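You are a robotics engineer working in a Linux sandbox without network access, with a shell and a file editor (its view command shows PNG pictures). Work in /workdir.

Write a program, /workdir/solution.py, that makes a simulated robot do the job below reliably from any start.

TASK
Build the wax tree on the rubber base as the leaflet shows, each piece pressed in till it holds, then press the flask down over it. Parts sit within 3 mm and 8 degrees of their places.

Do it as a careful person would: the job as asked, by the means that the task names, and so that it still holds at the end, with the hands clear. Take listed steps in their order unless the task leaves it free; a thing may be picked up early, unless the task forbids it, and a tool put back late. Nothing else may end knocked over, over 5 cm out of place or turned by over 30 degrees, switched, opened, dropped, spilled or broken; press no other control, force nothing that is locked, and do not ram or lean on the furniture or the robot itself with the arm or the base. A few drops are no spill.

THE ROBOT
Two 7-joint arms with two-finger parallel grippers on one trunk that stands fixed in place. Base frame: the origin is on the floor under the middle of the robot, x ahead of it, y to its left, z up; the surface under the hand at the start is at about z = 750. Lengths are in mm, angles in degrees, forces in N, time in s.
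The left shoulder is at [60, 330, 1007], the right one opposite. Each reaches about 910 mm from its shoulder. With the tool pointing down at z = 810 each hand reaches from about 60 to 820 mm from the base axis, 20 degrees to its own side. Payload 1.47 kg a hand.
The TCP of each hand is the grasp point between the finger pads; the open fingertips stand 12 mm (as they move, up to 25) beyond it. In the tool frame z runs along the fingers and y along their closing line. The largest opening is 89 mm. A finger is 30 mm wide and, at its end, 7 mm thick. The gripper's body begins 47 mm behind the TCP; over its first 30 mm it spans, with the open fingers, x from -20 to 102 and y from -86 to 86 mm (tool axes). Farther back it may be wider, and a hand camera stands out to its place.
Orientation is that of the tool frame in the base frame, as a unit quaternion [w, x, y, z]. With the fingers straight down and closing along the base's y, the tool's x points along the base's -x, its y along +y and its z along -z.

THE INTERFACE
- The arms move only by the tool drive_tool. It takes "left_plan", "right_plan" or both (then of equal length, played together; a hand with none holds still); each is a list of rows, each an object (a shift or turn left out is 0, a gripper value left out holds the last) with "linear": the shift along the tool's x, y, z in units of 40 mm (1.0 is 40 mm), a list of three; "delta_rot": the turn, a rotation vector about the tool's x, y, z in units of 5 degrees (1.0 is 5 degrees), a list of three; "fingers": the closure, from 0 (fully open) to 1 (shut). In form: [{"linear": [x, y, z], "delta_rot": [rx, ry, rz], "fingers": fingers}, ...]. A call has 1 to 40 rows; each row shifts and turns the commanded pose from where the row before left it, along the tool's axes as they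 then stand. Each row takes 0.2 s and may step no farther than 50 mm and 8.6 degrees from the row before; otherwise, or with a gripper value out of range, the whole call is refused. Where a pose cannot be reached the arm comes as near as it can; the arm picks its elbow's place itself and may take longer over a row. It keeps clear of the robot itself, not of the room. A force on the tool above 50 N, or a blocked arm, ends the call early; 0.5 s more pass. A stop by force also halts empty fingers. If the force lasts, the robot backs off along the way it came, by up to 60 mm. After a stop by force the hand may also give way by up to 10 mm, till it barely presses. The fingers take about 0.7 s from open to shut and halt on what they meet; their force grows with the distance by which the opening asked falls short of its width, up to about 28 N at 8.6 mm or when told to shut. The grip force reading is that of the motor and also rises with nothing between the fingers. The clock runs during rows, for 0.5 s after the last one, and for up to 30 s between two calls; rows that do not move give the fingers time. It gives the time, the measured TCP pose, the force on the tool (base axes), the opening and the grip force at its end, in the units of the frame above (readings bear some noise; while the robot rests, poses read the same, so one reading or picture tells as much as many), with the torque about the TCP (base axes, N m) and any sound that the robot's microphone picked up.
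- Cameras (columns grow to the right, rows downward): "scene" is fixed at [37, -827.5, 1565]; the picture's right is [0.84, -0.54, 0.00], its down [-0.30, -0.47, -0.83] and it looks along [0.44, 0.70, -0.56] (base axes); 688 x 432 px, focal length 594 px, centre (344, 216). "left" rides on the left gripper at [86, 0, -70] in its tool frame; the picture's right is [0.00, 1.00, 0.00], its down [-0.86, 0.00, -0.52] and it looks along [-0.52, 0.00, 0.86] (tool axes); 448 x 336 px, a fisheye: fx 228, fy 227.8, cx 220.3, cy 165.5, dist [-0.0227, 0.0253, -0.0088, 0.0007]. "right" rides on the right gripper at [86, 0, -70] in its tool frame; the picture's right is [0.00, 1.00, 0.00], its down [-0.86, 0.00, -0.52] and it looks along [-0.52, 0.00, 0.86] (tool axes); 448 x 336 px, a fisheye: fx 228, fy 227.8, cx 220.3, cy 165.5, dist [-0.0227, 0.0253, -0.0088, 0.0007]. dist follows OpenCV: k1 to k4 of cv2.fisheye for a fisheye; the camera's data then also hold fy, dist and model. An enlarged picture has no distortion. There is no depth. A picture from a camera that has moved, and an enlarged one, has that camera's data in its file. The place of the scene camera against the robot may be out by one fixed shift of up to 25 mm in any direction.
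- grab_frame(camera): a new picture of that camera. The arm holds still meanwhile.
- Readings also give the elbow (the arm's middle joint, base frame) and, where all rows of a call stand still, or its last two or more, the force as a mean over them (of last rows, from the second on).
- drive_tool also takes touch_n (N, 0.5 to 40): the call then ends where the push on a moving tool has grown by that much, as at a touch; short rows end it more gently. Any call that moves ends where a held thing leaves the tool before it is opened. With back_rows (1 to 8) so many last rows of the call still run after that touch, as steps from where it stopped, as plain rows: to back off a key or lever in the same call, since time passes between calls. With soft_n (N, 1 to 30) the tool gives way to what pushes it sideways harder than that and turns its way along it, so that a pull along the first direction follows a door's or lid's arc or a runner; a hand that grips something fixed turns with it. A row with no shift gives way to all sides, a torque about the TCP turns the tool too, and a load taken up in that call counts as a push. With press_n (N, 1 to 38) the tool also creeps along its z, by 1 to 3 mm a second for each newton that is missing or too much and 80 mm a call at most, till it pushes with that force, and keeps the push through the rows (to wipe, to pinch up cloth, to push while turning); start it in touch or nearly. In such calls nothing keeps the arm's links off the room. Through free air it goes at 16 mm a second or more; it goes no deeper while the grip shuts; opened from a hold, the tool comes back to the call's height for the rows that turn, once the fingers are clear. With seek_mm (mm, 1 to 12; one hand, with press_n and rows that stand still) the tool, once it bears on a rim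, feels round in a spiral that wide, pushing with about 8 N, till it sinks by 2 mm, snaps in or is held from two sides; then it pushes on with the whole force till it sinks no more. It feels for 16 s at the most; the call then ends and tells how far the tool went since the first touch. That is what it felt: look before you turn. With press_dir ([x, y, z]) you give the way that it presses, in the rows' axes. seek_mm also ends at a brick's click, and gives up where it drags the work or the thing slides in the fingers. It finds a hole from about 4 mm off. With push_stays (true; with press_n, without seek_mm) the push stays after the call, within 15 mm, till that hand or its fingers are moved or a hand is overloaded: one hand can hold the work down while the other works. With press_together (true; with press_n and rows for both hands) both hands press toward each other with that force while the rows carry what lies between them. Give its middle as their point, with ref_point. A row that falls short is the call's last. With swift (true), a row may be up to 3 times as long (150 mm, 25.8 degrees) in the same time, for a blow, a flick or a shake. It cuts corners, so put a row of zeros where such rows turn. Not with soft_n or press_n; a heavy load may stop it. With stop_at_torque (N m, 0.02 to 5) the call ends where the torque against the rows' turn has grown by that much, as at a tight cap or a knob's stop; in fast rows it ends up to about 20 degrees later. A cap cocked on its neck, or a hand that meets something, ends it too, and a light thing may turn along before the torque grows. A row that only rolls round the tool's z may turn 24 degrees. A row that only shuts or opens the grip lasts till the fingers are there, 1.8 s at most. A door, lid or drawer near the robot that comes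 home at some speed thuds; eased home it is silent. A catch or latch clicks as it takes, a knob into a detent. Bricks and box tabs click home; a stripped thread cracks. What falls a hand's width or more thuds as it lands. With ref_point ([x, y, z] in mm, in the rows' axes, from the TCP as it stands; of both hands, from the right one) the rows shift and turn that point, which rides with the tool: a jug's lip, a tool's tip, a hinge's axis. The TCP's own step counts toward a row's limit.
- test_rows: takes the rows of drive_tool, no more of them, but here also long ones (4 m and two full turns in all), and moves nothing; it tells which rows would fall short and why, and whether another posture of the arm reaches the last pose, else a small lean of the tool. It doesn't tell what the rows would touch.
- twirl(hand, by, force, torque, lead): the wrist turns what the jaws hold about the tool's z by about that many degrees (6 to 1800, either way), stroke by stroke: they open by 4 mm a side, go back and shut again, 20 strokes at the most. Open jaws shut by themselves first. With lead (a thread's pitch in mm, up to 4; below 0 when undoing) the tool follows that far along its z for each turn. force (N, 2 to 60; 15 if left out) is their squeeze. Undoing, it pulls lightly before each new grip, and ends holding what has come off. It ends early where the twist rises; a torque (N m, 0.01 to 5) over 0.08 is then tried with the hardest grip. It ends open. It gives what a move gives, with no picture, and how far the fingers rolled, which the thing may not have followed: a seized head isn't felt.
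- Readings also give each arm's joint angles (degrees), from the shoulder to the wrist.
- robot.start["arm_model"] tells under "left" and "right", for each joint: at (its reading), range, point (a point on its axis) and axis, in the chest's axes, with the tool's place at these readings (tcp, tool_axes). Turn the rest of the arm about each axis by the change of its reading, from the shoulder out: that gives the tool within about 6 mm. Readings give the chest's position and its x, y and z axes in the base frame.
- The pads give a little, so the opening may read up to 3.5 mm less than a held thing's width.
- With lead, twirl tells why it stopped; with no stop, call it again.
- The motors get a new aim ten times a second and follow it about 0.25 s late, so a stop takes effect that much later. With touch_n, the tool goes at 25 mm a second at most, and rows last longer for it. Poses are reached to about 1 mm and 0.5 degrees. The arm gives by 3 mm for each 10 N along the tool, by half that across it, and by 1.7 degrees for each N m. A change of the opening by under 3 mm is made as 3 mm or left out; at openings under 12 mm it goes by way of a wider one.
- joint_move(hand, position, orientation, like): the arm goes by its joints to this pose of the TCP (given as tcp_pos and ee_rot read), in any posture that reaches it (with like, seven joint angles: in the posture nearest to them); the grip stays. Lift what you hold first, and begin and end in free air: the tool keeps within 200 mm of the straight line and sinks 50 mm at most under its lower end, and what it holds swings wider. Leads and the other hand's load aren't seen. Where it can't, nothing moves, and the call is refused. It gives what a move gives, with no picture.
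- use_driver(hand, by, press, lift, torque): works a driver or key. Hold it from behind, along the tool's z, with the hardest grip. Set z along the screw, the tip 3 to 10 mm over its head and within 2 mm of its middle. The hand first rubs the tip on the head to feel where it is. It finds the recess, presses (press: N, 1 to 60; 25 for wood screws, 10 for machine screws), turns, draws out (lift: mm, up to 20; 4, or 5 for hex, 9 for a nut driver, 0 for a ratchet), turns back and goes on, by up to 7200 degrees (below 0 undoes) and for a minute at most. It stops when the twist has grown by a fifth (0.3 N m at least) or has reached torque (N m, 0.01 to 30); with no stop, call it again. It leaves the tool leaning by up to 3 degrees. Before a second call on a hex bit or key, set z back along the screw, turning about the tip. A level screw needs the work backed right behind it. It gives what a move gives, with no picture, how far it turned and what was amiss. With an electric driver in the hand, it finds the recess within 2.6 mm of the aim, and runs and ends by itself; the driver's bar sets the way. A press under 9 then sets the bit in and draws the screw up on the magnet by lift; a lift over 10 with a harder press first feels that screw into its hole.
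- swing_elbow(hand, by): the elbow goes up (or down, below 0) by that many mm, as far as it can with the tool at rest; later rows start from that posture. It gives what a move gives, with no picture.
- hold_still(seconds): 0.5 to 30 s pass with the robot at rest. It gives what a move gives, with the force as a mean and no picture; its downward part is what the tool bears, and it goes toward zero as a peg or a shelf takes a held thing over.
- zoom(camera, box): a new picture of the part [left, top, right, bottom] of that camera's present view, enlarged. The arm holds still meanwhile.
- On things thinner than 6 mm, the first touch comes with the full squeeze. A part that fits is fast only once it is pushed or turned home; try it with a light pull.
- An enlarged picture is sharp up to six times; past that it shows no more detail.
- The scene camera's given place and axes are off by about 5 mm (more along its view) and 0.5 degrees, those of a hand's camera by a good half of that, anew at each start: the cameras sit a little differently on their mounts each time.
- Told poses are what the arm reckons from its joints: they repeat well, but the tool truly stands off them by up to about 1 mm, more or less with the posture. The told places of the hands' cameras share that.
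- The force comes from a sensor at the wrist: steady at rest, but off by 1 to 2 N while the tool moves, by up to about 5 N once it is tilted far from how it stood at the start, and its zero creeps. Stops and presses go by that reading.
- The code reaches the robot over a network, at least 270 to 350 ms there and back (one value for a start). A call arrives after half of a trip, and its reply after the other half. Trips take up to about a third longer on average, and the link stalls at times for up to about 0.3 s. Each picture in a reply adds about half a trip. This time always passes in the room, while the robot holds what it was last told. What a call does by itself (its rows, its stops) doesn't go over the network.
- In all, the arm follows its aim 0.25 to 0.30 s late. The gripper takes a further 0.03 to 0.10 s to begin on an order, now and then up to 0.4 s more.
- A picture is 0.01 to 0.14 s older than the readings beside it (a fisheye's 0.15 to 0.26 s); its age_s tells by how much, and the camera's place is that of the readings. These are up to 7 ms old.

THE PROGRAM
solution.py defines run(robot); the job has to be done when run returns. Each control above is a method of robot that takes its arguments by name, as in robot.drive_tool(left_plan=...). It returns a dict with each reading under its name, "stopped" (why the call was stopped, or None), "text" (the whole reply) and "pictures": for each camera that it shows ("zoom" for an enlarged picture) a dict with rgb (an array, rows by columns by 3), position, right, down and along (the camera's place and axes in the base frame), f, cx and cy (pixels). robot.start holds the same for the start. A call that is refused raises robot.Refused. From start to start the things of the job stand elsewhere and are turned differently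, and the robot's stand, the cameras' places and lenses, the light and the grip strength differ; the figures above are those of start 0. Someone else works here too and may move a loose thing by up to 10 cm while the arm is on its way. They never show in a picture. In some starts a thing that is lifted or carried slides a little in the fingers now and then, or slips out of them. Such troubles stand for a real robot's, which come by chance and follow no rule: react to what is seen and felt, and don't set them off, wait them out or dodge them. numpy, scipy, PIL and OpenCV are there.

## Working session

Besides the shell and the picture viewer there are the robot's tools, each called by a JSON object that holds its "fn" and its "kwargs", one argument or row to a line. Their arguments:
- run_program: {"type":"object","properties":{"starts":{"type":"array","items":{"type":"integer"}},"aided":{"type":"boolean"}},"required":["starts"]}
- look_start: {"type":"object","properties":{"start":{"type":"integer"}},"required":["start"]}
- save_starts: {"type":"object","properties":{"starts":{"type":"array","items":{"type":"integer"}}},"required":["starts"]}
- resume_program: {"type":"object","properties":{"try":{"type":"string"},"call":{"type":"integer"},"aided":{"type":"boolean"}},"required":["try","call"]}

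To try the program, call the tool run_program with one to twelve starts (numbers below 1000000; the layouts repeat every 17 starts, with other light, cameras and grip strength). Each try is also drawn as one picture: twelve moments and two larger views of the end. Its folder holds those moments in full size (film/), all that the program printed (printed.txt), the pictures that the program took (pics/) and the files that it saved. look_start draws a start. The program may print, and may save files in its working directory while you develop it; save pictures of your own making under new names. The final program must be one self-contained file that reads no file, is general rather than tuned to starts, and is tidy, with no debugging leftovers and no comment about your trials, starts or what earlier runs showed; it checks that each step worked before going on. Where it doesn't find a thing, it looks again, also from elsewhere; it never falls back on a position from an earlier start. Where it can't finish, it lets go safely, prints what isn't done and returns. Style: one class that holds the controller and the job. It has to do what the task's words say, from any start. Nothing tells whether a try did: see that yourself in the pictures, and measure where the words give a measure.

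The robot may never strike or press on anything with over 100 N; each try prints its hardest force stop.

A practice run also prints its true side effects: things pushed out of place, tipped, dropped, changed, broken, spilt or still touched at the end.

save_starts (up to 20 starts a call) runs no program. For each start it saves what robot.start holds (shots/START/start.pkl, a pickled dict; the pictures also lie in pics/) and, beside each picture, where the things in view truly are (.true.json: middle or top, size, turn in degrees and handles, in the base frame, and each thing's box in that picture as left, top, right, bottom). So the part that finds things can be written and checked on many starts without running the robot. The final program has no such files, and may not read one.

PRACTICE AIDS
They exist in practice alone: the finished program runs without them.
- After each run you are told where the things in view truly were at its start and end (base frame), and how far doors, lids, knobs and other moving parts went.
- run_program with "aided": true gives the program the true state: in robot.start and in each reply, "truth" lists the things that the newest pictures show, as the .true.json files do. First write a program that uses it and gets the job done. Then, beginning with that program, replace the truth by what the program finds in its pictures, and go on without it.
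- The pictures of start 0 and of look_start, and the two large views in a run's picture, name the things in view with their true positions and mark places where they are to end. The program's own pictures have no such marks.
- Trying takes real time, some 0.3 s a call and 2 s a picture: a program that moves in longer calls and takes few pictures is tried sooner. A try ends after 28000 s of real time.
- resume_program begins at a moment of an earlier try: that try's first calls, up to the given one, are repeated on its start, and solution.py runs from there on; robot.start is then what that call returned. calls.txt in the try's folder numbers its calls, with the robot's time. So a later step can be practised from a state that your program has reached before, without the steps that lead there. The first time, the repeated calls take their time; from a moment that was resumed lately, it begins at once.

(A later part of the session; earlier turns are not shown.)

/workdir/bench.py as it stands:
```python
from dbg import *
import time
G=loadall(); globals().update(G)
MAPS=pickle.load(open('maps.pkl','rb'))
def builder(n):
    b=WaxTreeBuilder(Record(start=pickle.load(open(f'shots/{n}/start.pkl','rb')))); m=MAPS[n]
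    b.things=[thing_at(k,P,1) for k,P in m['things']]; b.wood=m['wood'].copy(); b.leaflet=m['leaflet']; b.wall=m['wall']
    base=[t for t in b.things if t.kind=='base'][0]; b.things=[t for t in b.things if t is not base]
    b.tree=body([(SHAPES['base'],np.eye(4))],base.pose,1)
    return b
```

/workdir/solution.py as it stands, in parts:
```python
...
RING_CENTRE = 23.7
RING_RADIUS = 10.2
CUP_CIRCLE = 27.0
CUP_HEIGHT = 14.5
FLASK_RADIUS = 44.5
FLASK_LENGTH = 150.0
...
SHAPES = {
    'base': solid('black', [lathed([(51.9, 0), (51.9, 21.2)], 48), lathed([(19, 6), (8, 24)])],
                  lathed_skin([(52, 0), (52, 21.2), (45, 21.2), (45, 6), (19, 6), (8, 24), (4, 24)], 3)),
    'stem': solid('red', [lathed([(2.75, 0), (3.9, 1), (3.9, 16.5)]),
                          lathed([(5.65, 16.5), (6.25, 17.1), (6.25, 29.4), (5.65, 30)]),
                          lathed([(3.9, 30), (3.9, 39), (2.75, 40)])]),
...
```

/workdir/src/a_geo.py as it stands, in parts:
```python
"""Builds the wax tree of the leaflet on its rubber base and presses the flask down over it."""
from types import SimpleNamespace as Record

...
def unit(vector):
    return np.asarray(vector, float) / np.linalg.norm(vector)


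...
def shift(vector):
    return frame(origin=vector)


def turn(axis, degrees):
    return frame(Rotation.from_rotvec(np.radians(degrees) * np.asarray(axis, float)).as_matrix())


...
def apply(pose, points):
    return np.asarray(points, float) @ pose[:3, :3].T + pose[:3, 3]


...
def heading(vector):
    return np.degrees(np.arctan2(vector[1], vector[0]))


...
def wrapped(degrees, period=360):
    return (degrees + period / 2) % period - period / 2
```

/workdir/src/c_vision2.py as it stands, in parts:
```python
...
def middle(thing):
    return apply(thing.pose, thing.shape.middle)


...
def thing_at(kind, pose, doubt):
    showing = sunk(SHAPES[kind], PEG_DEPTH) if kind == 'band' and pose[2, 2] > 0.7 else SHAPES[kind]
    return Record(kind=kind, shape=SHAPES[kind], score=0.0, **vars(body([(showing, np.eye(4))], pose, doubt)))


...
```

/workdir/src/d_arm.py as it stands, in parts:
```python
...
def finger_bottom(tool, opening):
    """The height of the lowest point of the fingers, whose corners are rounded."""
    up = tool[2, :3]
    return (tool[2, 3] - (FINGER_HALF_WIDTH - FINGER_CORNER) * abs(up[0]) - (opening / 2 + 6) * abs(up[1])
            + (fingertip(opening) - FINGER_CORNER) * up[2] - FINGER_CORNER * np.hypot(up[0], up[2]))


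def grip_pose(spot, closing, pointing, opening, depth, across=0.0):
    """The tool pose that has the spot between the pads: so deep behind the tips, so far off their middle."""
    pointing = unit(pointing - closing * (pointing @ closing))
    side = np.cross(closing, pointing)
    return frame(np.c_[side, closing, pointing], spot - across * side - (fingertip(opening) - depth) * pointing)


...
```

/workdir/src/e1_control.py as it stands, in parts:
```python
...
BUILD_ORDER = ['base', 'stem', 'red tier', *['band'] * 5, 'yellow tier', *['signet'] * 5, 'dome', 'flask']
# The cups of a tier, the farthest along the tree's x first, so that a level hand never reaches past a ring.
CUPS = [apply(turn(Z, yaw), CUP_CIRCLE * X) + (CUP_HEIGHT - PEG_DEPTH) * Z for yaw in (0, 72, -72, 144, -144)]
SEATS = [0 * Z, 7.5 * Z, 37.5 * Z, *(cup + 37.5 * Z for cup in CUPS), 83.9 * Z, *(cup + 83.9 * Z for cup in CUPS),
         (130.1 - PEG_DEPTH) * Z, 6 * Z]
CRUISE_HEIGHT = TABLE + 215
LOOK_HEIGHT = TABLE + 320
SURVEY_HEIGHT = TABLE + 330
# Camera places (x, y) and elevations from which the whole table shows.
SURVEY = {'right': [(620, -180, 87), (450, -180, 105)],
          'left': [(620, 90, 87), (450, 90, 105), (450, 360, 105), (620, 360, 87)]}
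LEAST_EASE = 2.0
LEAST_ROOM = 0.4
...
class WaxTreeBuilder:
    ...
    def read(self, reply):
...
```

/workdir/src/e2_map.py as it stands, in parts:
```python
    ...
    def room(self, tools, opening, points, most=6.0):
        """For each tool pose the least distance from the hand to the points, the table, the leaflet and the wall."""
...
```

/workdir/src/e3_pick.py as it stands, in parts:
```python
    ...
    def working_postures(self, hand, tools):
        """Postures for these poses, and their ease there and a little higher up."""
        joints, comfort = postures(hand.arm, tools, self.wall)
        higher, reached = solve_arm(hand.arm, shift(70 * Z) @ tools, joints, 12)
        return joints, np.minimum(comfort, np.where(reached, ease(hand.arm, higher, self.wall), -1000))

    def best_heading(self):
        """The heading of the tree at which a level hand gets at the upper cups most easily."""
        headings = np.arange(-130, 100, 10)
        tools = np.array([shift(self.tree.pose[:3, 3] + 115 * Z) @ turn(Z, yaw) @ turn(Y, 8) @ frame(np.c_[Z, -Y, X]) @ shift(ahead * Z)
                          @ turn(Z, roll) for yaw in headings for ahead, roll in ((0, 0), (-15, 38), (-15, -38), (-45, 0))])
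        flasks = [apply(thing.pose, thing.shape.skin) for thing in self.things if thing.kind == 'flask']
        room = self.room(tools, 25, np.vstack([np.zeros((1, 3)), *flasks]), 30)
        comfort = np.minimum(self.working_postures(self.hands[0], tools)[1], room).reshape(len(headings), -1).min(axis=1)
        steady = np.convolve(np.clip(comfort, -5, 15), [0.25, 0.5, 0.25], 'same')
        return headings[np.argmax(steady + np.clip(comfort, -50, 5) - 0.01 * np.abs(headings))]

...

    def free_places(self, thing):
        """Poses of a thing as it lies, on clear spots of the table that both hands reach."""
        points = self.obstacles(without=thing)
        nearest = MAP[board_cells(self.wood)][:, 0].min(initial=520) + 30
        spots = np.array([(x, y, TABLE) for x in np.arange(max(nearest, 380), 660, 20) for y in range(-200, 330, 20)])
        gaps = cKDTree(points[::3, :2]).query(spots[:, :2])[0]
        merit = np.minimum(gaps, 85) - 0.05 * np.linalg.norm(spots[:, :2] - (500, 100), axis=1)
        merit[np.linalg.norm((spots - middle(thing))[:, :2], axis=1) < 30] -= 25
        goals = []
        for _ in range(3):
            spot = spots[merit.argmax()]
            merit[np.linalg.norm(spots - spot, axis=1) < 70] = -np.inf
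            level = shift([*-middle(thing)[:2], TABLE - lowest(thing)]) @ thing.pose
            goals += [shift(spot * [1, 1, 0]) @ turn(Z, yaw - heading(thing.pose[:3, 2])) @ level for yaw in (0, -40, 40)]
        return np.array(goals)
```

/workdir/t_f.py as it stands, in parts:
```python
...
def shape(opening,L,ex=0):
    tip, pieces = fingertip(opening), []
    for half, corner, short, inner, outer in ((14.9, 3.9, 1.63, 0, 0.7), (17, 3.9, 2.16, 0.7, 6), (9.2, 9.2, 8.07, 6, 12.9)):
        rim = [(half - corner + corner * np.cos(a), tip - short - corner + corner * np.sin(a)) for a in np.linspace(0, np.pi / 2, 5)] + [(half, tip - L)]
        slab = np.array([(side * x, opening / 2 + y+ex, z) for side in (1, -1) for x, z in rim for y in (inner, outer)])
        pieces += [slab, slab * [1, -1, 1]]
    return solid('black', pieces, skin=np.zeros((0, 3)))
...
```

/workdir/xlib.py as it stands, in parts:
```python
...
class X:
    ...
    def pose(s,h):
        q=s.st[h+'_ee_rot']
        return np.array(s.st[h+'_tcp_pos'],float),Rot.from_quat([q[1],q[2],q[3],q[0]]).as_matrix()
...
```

```bash
cd /workdir && cat > src/d_grasp.py <<'E'
# ---------------------------------------------------------------- grasps

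RINGS = ('band', 'signet', 'dome')
# The thickness by which a standing ring is held, and the heights on it that the fingertips may have.
FACES = {'band': (5.4, (21, 24, 27)), 'signet': (9.9, (25, 28)), 'dome': (12.0, (24, 27))}


def lowest(thing):
    return apply(thing.pose, thing.shape.points)[:, 2].min()


def stands(thing):
    return abs(thing.pose[2, 2]) > 0.7


def release_opening(width):
    return max(width + 4, 12.5)


def room_merit(room):
    return 3 * np.sqrt(np.clip(room, 0, 4))


def grasp_record(tool, spot, width, merit, spare=7.0, rests=False):
    """A grasp: the fingers come with so much to spare, and rest on what the thing lies on or not."""
    return Record(tool=tool, spot=spot, width=width, opening=width + spare, merit=merit, rests=rests)


def low_grasps(thing, height, width, rolls, pitches, offsets, spare=7.0):
    """Grasps of a lying thing at a height on its axis, with the fingertips beside it on the table.

    At no roll the camera is over the thing's upper end; a pitch above zero takes the camera down.
    """
    found, floor, spot = [], lowest(thing), apply(thing.pose, height * Z)
    for roll, pitch in itertools.product(rolls, pitches):
        forward = apply(turn(Z, roll), unit(thing.pose[:3, 2] * [1, 1, 0]))
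        pointing = -np.cos(np.radians(pitch)) * Z - np.sin(np.radians(pitch)) * forward
        for across in offsets:
            tool = grip_pose(spot, np.cross(forward, Z), pointing, width, 0, across)
            depth = (floor + 0.3 - finger_bottom(tool, width)) / pointing[2]
            if depth > min(2, width / 3):
                merit = min(depth, 4) - 0.015 * across ** 2 - 0.04 * abs(wrapped(roll, 180)) - 0.03 * abs(pitch)
                found.append(grasp_record(tool @ shift(depth * Z), spot, width, merit, spare, rests=True))
    return found


def top_grasps(thing, width, heights, yaws, pitches, offsets=(0,), spare=7.5):
    """Grasps of a standing thing from above, with the fingertips at one of these heights on it."""
    found = []
    for yaw, height, pitch, across in itertools.product(yaws, heights, pitches, offsets):
        axes = thing.pose @ shift((height + 6) * Z) @ turn(Z, yaw) @ turn(Y, pitch)
        tool = grip_pose(axes[:3, 3], axes[:3, 1], -axes[:3, 2], width, 6, across)
        merit = 5 - 0.1 * abs(pitch) - 0.2 * (height - heights[0]) - 0.03 * across ** 2
        found.append(grasp_record(tool, axes[:3, 3], width, merit, spare))
    return found


def flask_grasps(thing):
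    """Grasps of the flask's wall at either end: one finger inside, one outside."""
    found = []
    for end, yaw in itertools.product((thing.pose, thing.pose @ shift(FLASK_LENGTH * Z) @ turn(X, 180)), range(0, 360, 15)):
        place = end @ turn(Z, yaw) @ shift((FLASK_RADIUS - 0.7, 0, 10))
        for side, pitch in itertools.product((1, -1), (0, -15, 15, -30, 30)):
            tool = grip_pose(place[:3, 3], side * place[:3, 0], (place @ turn(X, pitch))[:3, 2], 4, 12)
            found.append(grasp_record(tool, place[:3, 3], 4, 4 - 0.1 * abs(pitch) + 2 * max(place[2, 0], abs(place[2, 2])), spare=16))
    return found


def grasps(thing):
    """The ways to take a thing so that it can be set upright."""
    if thing.kind == 'flask':
        return flask_grasps(thing)
    if thing.kind in RINGS:
        if stands(thing):
            return top_grasps(thing, *FACES[thing.kind], (90, -90), (0, -15, 15, 30), (0, -4, 4, -8, 8))
        rolls = (0, -45, 45) if thing.kind == 'band' else (0, -12, 12, -24, 24)
        return low_grasps(thing, RING_CENTRE, 2 * RING_RADIUS, rolls, (0, 6, 12, 20), (0, -4, 4, -7, 7, 10))
    if stands(thing):
        return top_grasps(thing, 12.7, (19, 22) if thing.kind == 'stem' else (22, 27), range(0, 360, 12), (0, 15, 30), spare=10)
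    return low_grasps(thing, 25 if thing.kind == 'stem' else 30, 12.6, (0,), (10, 20, 24, 28, 32), (0, 5, 7, 9))


def rough_grasps(thing):
    """More ways to take a thing, good enough to move it to a better place."""
    if stands(thing):
        return top_grasps(thing, 20, (20,), (0, 180), (0, 15, 30, 45), (0, -6, 6)) if thing.kind in RINGS else []
    pitches, offsets = (0, 15, -12, -24, -36), (0, -6, 6, -9, 9, -11)
    if thing.kind in RINGS:
        return low_grasps(thing, RING_CENTRE, 2 * RING_RADIUS, range(0, 360, 45 if thing.kind == 'band' else 15), pitches, offsets)
    return low_grasps(thing, 23 if thing.kind == 'stem' else 30, 12.6, (0, 180, -15, 15, 165, 195), pitches, offsets, spare=12)


def peg_grasps(thing):
    """Grasps of a lying ring by its peg, to get it out of a tight place."""
    if stands(thing) or thing.kind not in RINGS:
        return []
    return low_grasps(thing, 6, 3.5, (0, 180), (0, -10, 10), (-10, 10), spare=9)


E
python3 - <<'E'
def sub(p,a,b):
    s=open(p).read(); assert a in s,(p,a); open(p,'w').write(s.replace(a,b))
sub('src/a_geo.py',"from types import","import itertools\nfrom types import")
s=open('src/e1_control.py').read()
a=s.index("# The cups of a tier"); b=s.index("CRUISE_HEIGHT =")
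s=s[:a]+'''CUPS = [apply(turn(Z, yaw), CUP_CIRCLE * X) + (CUP_HEIGHT - PEG_DEPTH) * Z for yaw in (0, 72, -72, 144, -144)]
# For each part the earlier one that bears it, and its place on that.
SEATS = [None, (0, 7.5 * Z), (0, 37.5 * Z), *((2, cup) for cup in CUPS), (2, 46.4 * Z), *((8, cup) for cup in CUPS),
         (8, (46.2 - PEG_DEPTH) * Z), (0, 6 * Z)]
# How far each kind of part goes into its seat.
DEPTHS = {'stem': 16.5, 'red tier': 10, 'yellow tier': 10, 'flask': 15, **dict.fromkeys(RINGS, PEG_DEPTH)}
'''+s[b:]
open('src/e1_control.py','w').write(s)
s=open('src/e3_pick.py').read()
a=s.index("    def best_heading"); b=s.index("    def free_places")
s=s[:a]+'''    def ease_from_above(self, spot, yaws):
        """For each yaw how easily a hand comes down on a spot with its fingers closing along that yaw."""
        pitches = np.array([0, 15, 30] * 2)
        tools = np.array([shift(spot) @ turn(Z, yaw + side) @ turn(Y, pitch) @ turn(Y, 180)
                          for yaw in yaws for side, pitch in zip([90] * 3 + [-90] * 3, pitches)])
        comfort = np.max([self.working_postures(hand, tools)[1] + 2 * hand.side for hand in self.hands], axis=0)
        comfort = np.minimum(comfort, self.room(tools, 20, np.zeros((1, 3)), 30))
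        return (np.minimum(comfort, 15).reshape(len(yaws), -1) - 0.1 * pitches).max(axis=1)

    def best_heading(self):
        """The heading of the tree that is nearest to the leaflet's and has all its cups within easy reach."""
        yaws = np.arange(-90, 90, 10)
        comfort = np.min([self.ease_from_above(apply(self.tree.pose, cup + 135 * Z), yaws) for cup in CUPS], axis=0)
        return yaws[np.argmax(comfort - 0.03 * np.abs(yaws))]

    def seat(self, number):
        """The pose, on the base, of the part of that number."""
        bearer, place = SEATS[number]
        return self.tree.parts[bearer][1] @ shift(place)

    def seats(self, kind, number, period):
        """The poses of a part in a seat, turned by each multiple of the period."""
        flips = [np.eye(4)] + [shift(FLASK_LENGTH * Z) @ turn(X, 180)] * (kind == 'flask')
        return np.array([self.tree.pose @ self.seat(number) @ turn(Z, yaw) @ flip for yaw in range(0, 360, period) for flip in flips])

    def rests(self, kind, number):
        """The poses in which a part may be left loosely in a seat, to be taken again from above."""
        goals = shift(min(DEPTHS[kind] / 3, 6) * Z) @ self.seats(kind, number, 15)
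        if kind not in RINGS:
            return goals
        comfort = self.ease_from_above(goals[0, :3, 3] + 45 * Z, [heading(goal[:3, 0]) for goal in goals])
        return goals[comfort >= min(comfort.max() - 2, 8)]

    def route(self, thing):
        """The plan for a thing's next move: home if it can be, else loosely into a seat, else to a better spot."""
        kind, number = thing.kind, len(self.tree.parts)
        routes = [('home', grasps, lambda: self.seats(kind, number, max(thing.shape.period, 15)))] * bool(stands(thing) or DIRECT)
        if not thing.seated:
            numbers = [number] + [BUILD_ORDER.index('dome')] * (kind == 'signet')
            routes += [('seat', choose, lambda seat=seat: self.rests(kind, seat))
                       for seat in numbers for choose in [grasps] + [rough_grasps] * bool(stands(thing))]
            routes += [('table', choose, lambda: self.free_places(thing))
                       for choose in (grasps, rough_grasps, peg_grasps) if not (kind in RINGS and stands(thing))]
        for aim, choose, goals in routes:
            plan = self.plan(thing, goals(), choose)
            if plan:
                return Record(**vars(plan), aim=aim)
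        return None

'''+s[b:]
open('src/e3_pick.py','w').write(s)
sub('src/e1_control.py',"LEAST_EASE =","DIRECT = False\nLEAST_EASE =")
sub('src/c_vision2.py',"shape=SHAPES[kind], score=0.0,","shape=SHAPES[kind], score=0.0, seated=False,")
E
cat > t_plan.py <<'E'
from bench import *
from multiprocessing import Pool
import sys
def one(n):
    b=builder(n); t0=time.time(); hd=b.best_heading(); b.tree.pose=b.tree.pose@turn(Z,hd); out=['S%d h%d'%(n,hd)]
    for kind in BUILD_ORDER[1:-1]:
        t=[t for t in b.things if t.kind==kind][0]; s=kind[:2]+':'
        for k in range(4):
            p=b.route(t)
            if p is None: s+='STUCK%s'%np.int32(middle(t)[:2]); break
            top=p.aim=='seat' and p.goal[2,3]>865 and kind!='dome'
            s+=('T' if top else p.aim[0])+p.hand.name[0].upper()+{'grasps':'','rough_grasps':'~','peg_grasps':'!'}[p.choose.__name__]
            if min(p.room,p.there)<1.5 or p.comfort<8: s+='(%.1f,%.1f,e%.0f)'%(p.room,p.there,p.comfort)
            if p.aim=='home': break
            t.pose=p.goal; t.seated=p.aim=='seat'
            if t.seated: t.pose=shift((1.5-min(DEPTHS[kind]/3,6))*Z)@t.pose
        out.append(s); b.things=[u for u in b.things if u is not t]
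        b.tree.parts.append((SHAPES[kind],b.seat(len(b.tree.parts))))
    return ' '.join(out)+' %.0fs'%(time.time()-t0)
if __name__=='__main__':
    with Pool(2) as P:
        for r in P.imap(one,[int(a) for a in sys.argv[1:]] or range(17)): print(r)
E
export OMP_NUM_THREADS=1 OPENBLAS_NUM_THREADS=1; timeout 570 python3 t_plan.py
```

```text
S0 h0 st:sL(3.5,1.0,e14)hL re:hL ba:hL(3.7,1.3,e25) ba:hL ba:hL ba:hL ba:hL ye:hL si:sLhL si:sLhL si:tL~sLhL(1.3,5.7,e25) si:sRhL si:sLhL do:STUCK[511 -55] 50s
S1 h0 st:sL(3.5,1.3,e20)hL re:hL ba:hL(3.7,1.3,e25) ba:hL ba:hL ba:hL ba:hL ye:hL si:sLhL si:sLhL si:tL~sLhL si:sLhL si:tL~sLhL do:sLhL 65s
S2 h30 st:sL(3.5,1.1,e19)hL re:hL ba:hL(3.7,1.3,e25) ba:hL ba:hL ba:hL ba:hL ye:hL(4.9,6.0,e6) si:sLhL(0.6,2.0,e22) si:sLhL(0.9,5.7,e8) si:sLhL si:sLhL si:sLhL(0.6,4.9,e25) do:sLhL 50s
S3 h0 st:sL(3.5,0.7,e20)hL re:hL ba:hL(3.7,1.3,e25) ba:hL ba:hL ba:hL ba:hL ye:hL si:sLhL(0.6,2.2,e25) si:TRhL si:sLhL si:sLhL si:tL~sLhL(0.6,4.9,e25) do:tL~sLhL 52s
S4 h0 st:sL(3.5,1.3,e13)hL re:hL ba:hL(3.7,1.3,e25) ba:hL ba:hL ba:hL ba:hL ye:hL si:sLhL si:sLhL(0.6,6.0,e25) si:sLhL si:sRhL(1.0,5.2,e25) si:tL~sLhR(0.6,4.9,e13) do:sLhL 68s
S5 h0 st:sL(3.5,1.1,e19)hL re:hL ba:hL(3.7,1.3,e25) ba:hL ba:hL ba:hL ba:hL ye:hL si:sRhL(0.6,2.2,e23) si:sLhL si:sLhL si:sLhL si:sLhL(0.6,4.9,e9) do:sLhL 48s
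S6 h0 st:sL(3.5,1.3,e17)hL re:hL ba:hL(3.7,1.3,e25) ba:hL ba:hL ba:hL ba:hL ye:hL si:sRhL(0.6,2.2,e25) si:sLhL(1.3,5.7,e19) si:tL~sLhL si:sLhL si:sLhL do:sLhL 53s
S7 h0 st:tLsL(3.5,1.3,e14)hL re:hL ba:hL(3.7,1.3,e25) ba:hL ba:hL ba:hL ba:hL ye:hL si:tL~sLhL si:tL~sLhL(0.6,6.0,e25) si:sLhL(1.3,5.7,e25) si:sLhL si:sLhL(0.8,5.2,e25) do:sLhL 56s
S8 h0 st:sL(3.5,1.3,e23)hL re:hL ba:hL(3.7,1.3,e25) ba:hL ba:hL ba:hL ba:hL ye:hL si:sRhL(0.6,2.2,e17) si:sLhL(0.9,5.7,e25) si:sRhL si:sLhL si:sRSTUCK[649  79] do:sLhL 48s
S9 h0 st:tLsL(3.6,0.4,e4)hL re:hL ba:hL(3.7,1.3,e25) ba:hL ba:hL ba:hL ba:hL ye:hL si:sLhL si:sLhL(0.6,6.0,e25) si:tL~sLhL si:sLhL si:tL~sLhL(0.8,5.2,e25) do:tL~sLhL 73s
S10 h20 st:tLsL(3.6,0.7,e20)hL re:hL ba:hL(3.7,1.3,e25) ba:hL ba:hL ba:hL ba:sL~hL(0.7,3.5,e14) ye:hL si:sL(3.5,1.5,e3)hL si:sR(3.5,1.4,e6)hL si:tR~sRhL si:sLhL si:sL(0.5,5.3,e6)hL(0.6,4.9,e25) do:STUCK[831  75] 40s
S11 h0 st:tL~tLsR(3.5,1.1,e20)hL re:hL ba:hL(3.7,1.3,e25) ba:hL ba:hL ba:hL ba:hL ye:hL si:sRhL(0.6,2.2,e25) si:sLhL si:sLhL(1.3,5.7,e25) si:sLhL(1.0,5.2,e25) si:sLhL do:sL(0.6,2.8,e13)hL 51s
S12 h0 st:sL(3.5,1.1,e23)hL re:hL ba:hL(3.7,1.3,e25) ba:hL ba:hL ba:hL ba:hL ye:hL si:sRhL(0.6,2.2,e25) si:sLhL(0.6,6.0,e25) si:sLhL si:sLhL si:sLhL do:sLhL 63s
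S13 h0 st:tLsL(3.6,1.3,e19)hL re:hL ba:hL(3.7,1.3,e25) ba:hL ba:hL ba:hL ba:hL ye:hL si:tL~tLsRhL(0.6,2.2,e25) si:TRhL si:sRhL si:sLhL si:sLhL(0.8,5.2,e25) do:sLhL 66s
S14 h0 st:sL(3.5,0.4,e9)hL re:hL ba:hL(3.7,1.3,e25) ba:hL ba:hL ba:hL ba:hL ye:hL si:sRhL(0.6,2.2,e25) si:sLhL(0.9,5.7,e25) si:sRhL si:sLhL si:tL~sLhL(0.6,4.9,e25) do:sLhL 60s
S15 h0 st:STUCK[662 105] re:hL ba:hL(3.7,1.3,e25) ba:hL ba:hL ba:hL ba:hL ye:hL si:sLhL si:sLhL(0.6,6.0,e25) si:tL~sLhL si:sLhL si:sLhL do:tL~sLhL 88s
S16 h0 st:sL(3.5,1.3,e23)hL re:hL ba:hL(3.7,1.3,e25) ba:hL ba:hL ba:hL ba:hL ye:hL si:sRhL(0.6,2.2,e25) si:sLhL(1.3,5.7,e20) si:sLhL si:sLhL si:sLhL do:sLhL 79s
```

```bash
cd /workdir; cp solution.py old_solution_018.py; ls -la . src dev; wc -l src/*.py
```

```text
.:
total 7296
drwxr-xr-x  9 agent agent    4096 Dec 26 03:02 .
drwxr-xr-x 22 root  root     4096 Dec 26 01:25 ..
-rw-r--r--  1 agent agent     506 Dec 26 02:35 bench.py
-rw-r--r--  1 agent agent    1347 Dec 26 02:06 dbg.py
drwxr-xr-x  2 agent agent    4096 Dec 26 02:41 dev
-rw-r--r--  1 agent agent    1814 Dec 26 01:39 e1.py
-rw-r--r--  1 agent agent    2018 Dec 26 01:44 fingerfit.py
-rw-r--r--  1 agent agent     482 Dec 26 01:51 lay.py
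-rw-r--r--  1 agent agent    2876 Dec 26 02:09 leaf.pkl
-rw-r--r--  1 agent agent     196 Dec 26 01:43 m3.pkl
-rw-r--r--  1 agent agent 6460278 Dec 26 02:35 maps.pkl
-rwxr-xr-x  1 agent agent      94 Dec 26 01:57 mk.sh
-rw-r--r--  1 agent agent    1498 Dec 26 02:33 mkmaps.py
-rw-r--r--  1 agent agent     617 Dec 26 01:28 mont.py
-rw-r--r--  1 agent agent   65489 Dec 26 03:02 old_solution_018.py
drwxr-xr-x  2 agent agent    4096 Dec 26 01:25 pics
-rw-r--r--  1 agent agent  733205 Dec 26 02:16 rec.pkl
drwxr-xr-x 35 agent agent    4096 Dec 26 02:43 runs
-rw-r--r--  1 agent agent    6009 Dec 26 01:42 shapefit.py
-rw-r--r--  1 agent agent    3814 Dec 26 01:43 shapefit2.py
-rw-r--r--  1 agent agent    3377 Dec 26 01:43 shapelib.py
drwxr-xr-x 19 agent agent    4096 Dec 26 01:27 shots
-rw-r--r--  1 agent agent   65489 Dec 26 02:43 solution.py
drwxr-xr-x  2 agent agent    4096 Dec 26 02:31 src
drwxr-xr-x  3 agent agent    4096 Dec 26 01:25 start0
-rw-r--r--  1 agent agent     217 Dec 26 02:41 t.py
-rw-r--r--  1 agent agent    1294 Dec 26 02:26 t_board.py
-rw-r--r--  1 agent agent    1634 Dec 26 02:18 t_f.py
-rw-r--r--  1 agent agent    1299 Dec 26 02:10 t_leaf.py
-rw-r--r--  1 agent agent    1038 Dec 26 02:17 t_mount.py
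-rw-r--r--  1 agent agent    1202 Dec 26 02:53 t_plan.py
-rw-r--r--  1 agent agent    1227 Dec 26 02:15 t_rec.py
-rw-r--r--  1 agent agent     922 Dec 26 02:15 t_rec2.py
-rw-r--r--  1 agent agent    1586 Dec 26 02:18 t_zoom.py
drwxr-xr-x  2 agent agent    4096 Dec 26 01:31 v
-rw-r--r--  1 agent agent    3314 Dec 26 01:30 xlib.py

dev:
total 32
drwxr-xr-x 2 agent agent 4096 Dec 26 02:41 .
drwxr-xr-x 9 agent agent 4096 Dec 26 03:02 ..
-rw-r--r-- 1 agent agent 3219 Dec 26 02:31 harness.py
-rw-r--r-- 1 agent agent 1556 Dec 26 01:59 survey0.py
-rw-r--r-- 1 agent agent  613 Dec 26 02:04 t1.py
-rw-r--r-- 1 agent agent  814 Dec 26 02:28 t2.py
-rw-r--r-- 1 agent agent 2778 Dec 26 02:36 t3.py
-rw-r--r-- 1 agent agent 1120 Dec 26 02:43 t4.py

src:
total 92
drwxr-xr-x 2 agent agent  4096 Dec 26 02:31 .
drwxr-xr-x 9 agent agent  4096 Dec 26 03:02 ..
-rw-r--r-- 1 agent agent  1964 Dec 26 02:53 a_geo.py
-rw-r--r-- 1 agent agent  4836 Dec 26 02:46 b_shapes.py
-rw-r--r-- 1 agent agent 10800 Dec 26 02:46 c_vision.py
-rw-r--r-- 1 agent agent 11639 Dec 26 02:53 c_vision2.py
-rw-r--r-- 1 agent agent  8637 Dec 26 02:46 d_arm.py
-rw-r--r-- 1 agent agent  4807 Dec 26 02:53 d_grasp.py
-rw-r--r-- 1 agent agent  6334 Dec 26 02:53 e1_control.py
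-rw-r--r-- 1 agent agent  7258 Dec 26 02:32 e2_map.py
-rw-r--r-- 1 agent agent  7690 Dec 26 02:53 e3_pick.py
-rw-r--r-- 1 agent agent   664 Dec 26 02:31 e4_insert.py
   70 src/a_geo.py
   93 src/b_shapes.py
  197 src/c_vision.py
  209 src/c_vision2.py
  160 src/d_arm.py
   99 src/d_grasp.py
  118 src/e1_control.py
  117 src/e2_map.py
  123 src/e3_pick.py
   12 src/e4_insert.py
 1198 total
```

```bash
cd /workdir; cat src/a_geo.py src/b_shapes.py
```

```text
"""Builds the wax tree of the leaflet on its rubber base and presses the flask down over it."""
import itertools
from types import SimpleNamespace as Record

import cv2
import numpy as np
from scipy.linalg import block_diag
from scipy.spatial import ConvexHull, cKDTree
from scipy.spatial.transform import Rotation

X, Y, Z = np.eye(3)


# ---------------------------------------------------------------- poses (4 x 4 matrices, mm)

def unit(vector):
    return np.asarray(vector, float) / np.linalg.norm(vector)


def frame(rotation=np.eye(3), origin=(0, 0, 0)):
    pose = np.eye(4)
    pose[:3, :3], pose[:3, 3] = rotation, origin
    return pose


def shift(vector):
    return frame(origin=vector)


def turn(axis, degrees):
    return frame(Rotation.from_rotvec(np.radians(degrees) * np.asarray(axis, float)).as_matrix())


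def inverse(pose):
    return frame(pose[:3, :3].T, -pose[:3, :3].T @ pose[:3, 3])


def apply(pose, points):
    return np.asarray(points, float) @ pose[:3, :3].T + pose[:3, 3]


def difference(start, end):
    """The shift (mm) and rotation vector (degrees), in base axes, from one pose to another."""
    spin = Rotation.from_matrix(end[:3, :3] @ start[:3, :3].T).as_rotvec(degrees=True)
    return np.r_[end[:3, 3] - start[:3, 3], spin]


def nudged(pose, change):
    """The pose after a shift and a turn about its own origin, both in base axes."""
    spin = Rotation.from_rotvec(change[3:], degrees=True).as_matrix()
    return frame(spin @ pose[:3, :3], pose[:3, 3] + change[:3])


def between(low, high):
    """A pose straight over the low one, on the way up to the high one."""
    return shift(0.5 * (high[2, 3] - low[2, 3]) * Z) @ low


def heading(vector):
    return np.degrees(np.arctan2(vector[1], vector[0]))


def angle_between(first, second):
    return np.degrees(np.arccos(np.clip(unit(first) @ unit(second), -1, 1)))


def wrapped(degrees, period=360):
    return (degrees + period / 2) % period - period / 2


# ---------------------------------------------------------------- shapes (z up the axis; rings lie in y-z)

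TABLE = 750.0
BOARD_HEIGHT = 14.0
RING_CENTRE = 23.7
RING_RADIUS = 10.2
CUP_CIRCLE = 27.0
CUP_HEIGHT = 14.5
PEG_DEPTH = 9.0
FLASK_RADIUS = 44.5
FLASK_LENGTH = 150.0
FLASK_BAND = 22.0
FLASK_HOLES = 14
FLASK_HOLE_PITCH = 21.2
LEAFLET_WIDTH = 420.0
LEAFLET_LEAN = 20.0
LEAFLET_BOX = np.array([(-8, -215, -5), (5, 215, 310)])


def lathed(profile, sides=20):
    """The corners of a solid of revolution with this (radius, height) profile."""
    angles = np.linspace(0, 2 * np.pi, sides, endpoint=False)
    return np.array([(r * np.cos(a), r * np.sin(a), z) for r, z in profile for a in angles])


def thinned(points, spacing):
    return points[np.unique(np.round(points / spacing), axis=0, return_index=True)[1]]


def lathed_skin(profile, spacing):
    """Points all over a surface of revolution."""
    rings = [spot for start, end in zip(profile, profile[1:])
             for spot in np.linspace(start, end, int(np.hypot(*np.subtract(end, start)) / spacing) + 2)]
    return np.vstack([lathed([spot], int(2 * np.pi * spot[0] / spacing) + 1) for spot in rings])


def solid(colour, pieces, skin=None, period=1):
    """A shape made of convex pieces, the same after each period of turn; a gripper has to keep clear of its skin."""
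    ends = np.cumsum([len(piece) for piece in pieces])
    if skin is None:
        edges = np.vstack([piece[ConvexHull(piece).simplices[:, pair]] for piece in pieces for pair in ([0, 1], [1, 2], [2, 0])])
        skin = thinned(np.linspace(edges[:, 0], edges[:, 1], 20).reshape(-1, 3), 1.8)
    return Record(colour=colour, points=np.vstack(pieces), skin=skin, period=period, middle=np.vstack(pieces)[:, 2].max() / 2 * Z,
                  pieces=[np.arange(end - len(piece), end) for end, piece in zip(ends, pieces)])


def sunk(shape, depth):
    """What shows of a shape whose lower end is in a hole."""
    return Record(**{**vars(shape), 'points': np.maximum(shape.points, [-np.inf, -np.inf, depth])})


def tier_shape(colour, shoulder, top):
    pieces = [lathed([(7.28, 0), (7.28, 12)]), lathed([(6.42, 12), (6.42, shoulder - 0.5), (5.9, shoulder)]), lathed(top)]
    cup = lathed([(4.67, 0), (4.67, CUP_HEIGHT)]) + CUP_CIRCLE * X
    arm = lathed([(2.63, 5), (2.63, CUP_CIRCLE - 2)], 10)[:, ::-1] + 2.9 * Z
    return solid(colour, pieces + [apply(turn(Z, 72 * k), piece) for k in range(5) for piece in (cup, arm)], period=72)


def ring_shape(colour, bore, sections, extras=()):
    """A ring on its peg; a section is its angle from the peg, half width, outer radius and bevel."""
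    def section(angle):
        half, outer, bevel = (np.interp(abs(angle), *np.array(sections).T[[0, column]]) for column in (1, 2, 3))
        way = np.array([0, np.sin(np.radians(angle)), -np.cos(np.radians(angle))])
        return [side * x * X + r * way + RING_CENTRE * Z
                for side in (1, -1) for x, r in ((half, bore), (half, outer - bevel), (0.4 * half, outer))]
    angles = np.linspace(-180, 180, 17 if len(sections) > 6 else 25)
    pieces = [np.array(section(start) + section(end)) for start, end in zip(angles, angles[1:])]
    return solid(colour, pieces + [lathed([(1.05, 0), (1.75, 0.8), (1.75, RING_CENTRE - 9.5)], 12), *extras], period=180)


def box_corners(low, high):
    return np.array([(x, y, z) for x in (low[0], high[0]) for y in (low[1], high[1]) for z in (low[2], high[2])], float)


SHAPES = {
    'base': solid('black', [lathed([(51.9, 0), (51.9, 21.2)], 48), lathed([(19, 6), (8, 24)])],
                  lathed_skin([(52, 0), (52, 21.2), (45, 21.2), (45, 6), (19, 6), (8, 24), (4, 24)], 3)),
    'stem': solid('red', [lathed([(2.75, 0), (3.9, 1), (3.9, 16.5)]),
                          lathed([(5.65, 16.5), (6.25, 17.1), (6.25, 29.4), (5.65, 30)]),
                          lathed([(3.9, 30), (3.9, 39), (2.75, 40)])]),
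    'red tier': tier_shape('red', 46.4, [(3.93, 46.4), (3.93, 55.2), (3.1, 56)]),
    'yellow tier': tier_shape('yellow', 38, [(4.7, 38), (4.7, 46.2)]),
    'band': ring_shape('green', 8.75, [(22.5 * k, 2.7, 10.8 if k % 2 else 10.0, 0.25) for k in range(9)]),
    'signet': ring_shape('blue', 8.55, [(0, 1.3, 10.2, 0.45), (90, 1.4, 10.2, 0.5), (120, 1.65, 10.3, 0.5),
                                        (150, 3.2, 11.45, 0.3), (180, 4.95, 10.85, 0.3)],
                         [box_corners((-1.8, -1.8, 34), (1.8, 1.8, 36.8))]),
    'dome': ring_shape('pink', 8.36, [(0, 1.6, 10.2, 0.3), (45, 1.7, 10.2, 0.3), (90, 2.2, 10.35, 0.5),
                                      (120, 3.3, 10.75, 0.5), (150, 5.4, 11.35, 1.1), (180, 6.0, 11.7, 1.1)]),
    'flask': solid('grey', [lathed([(FLASK_RADIUS, 0), (FLASK_RADIUS, FLASK_LENGTH)], 48)],
                   lathed_skin([(FLASK_RADIUS, 0), (FLASK_RADIUS, FLASK_LENGTH)], 5)),
}
```

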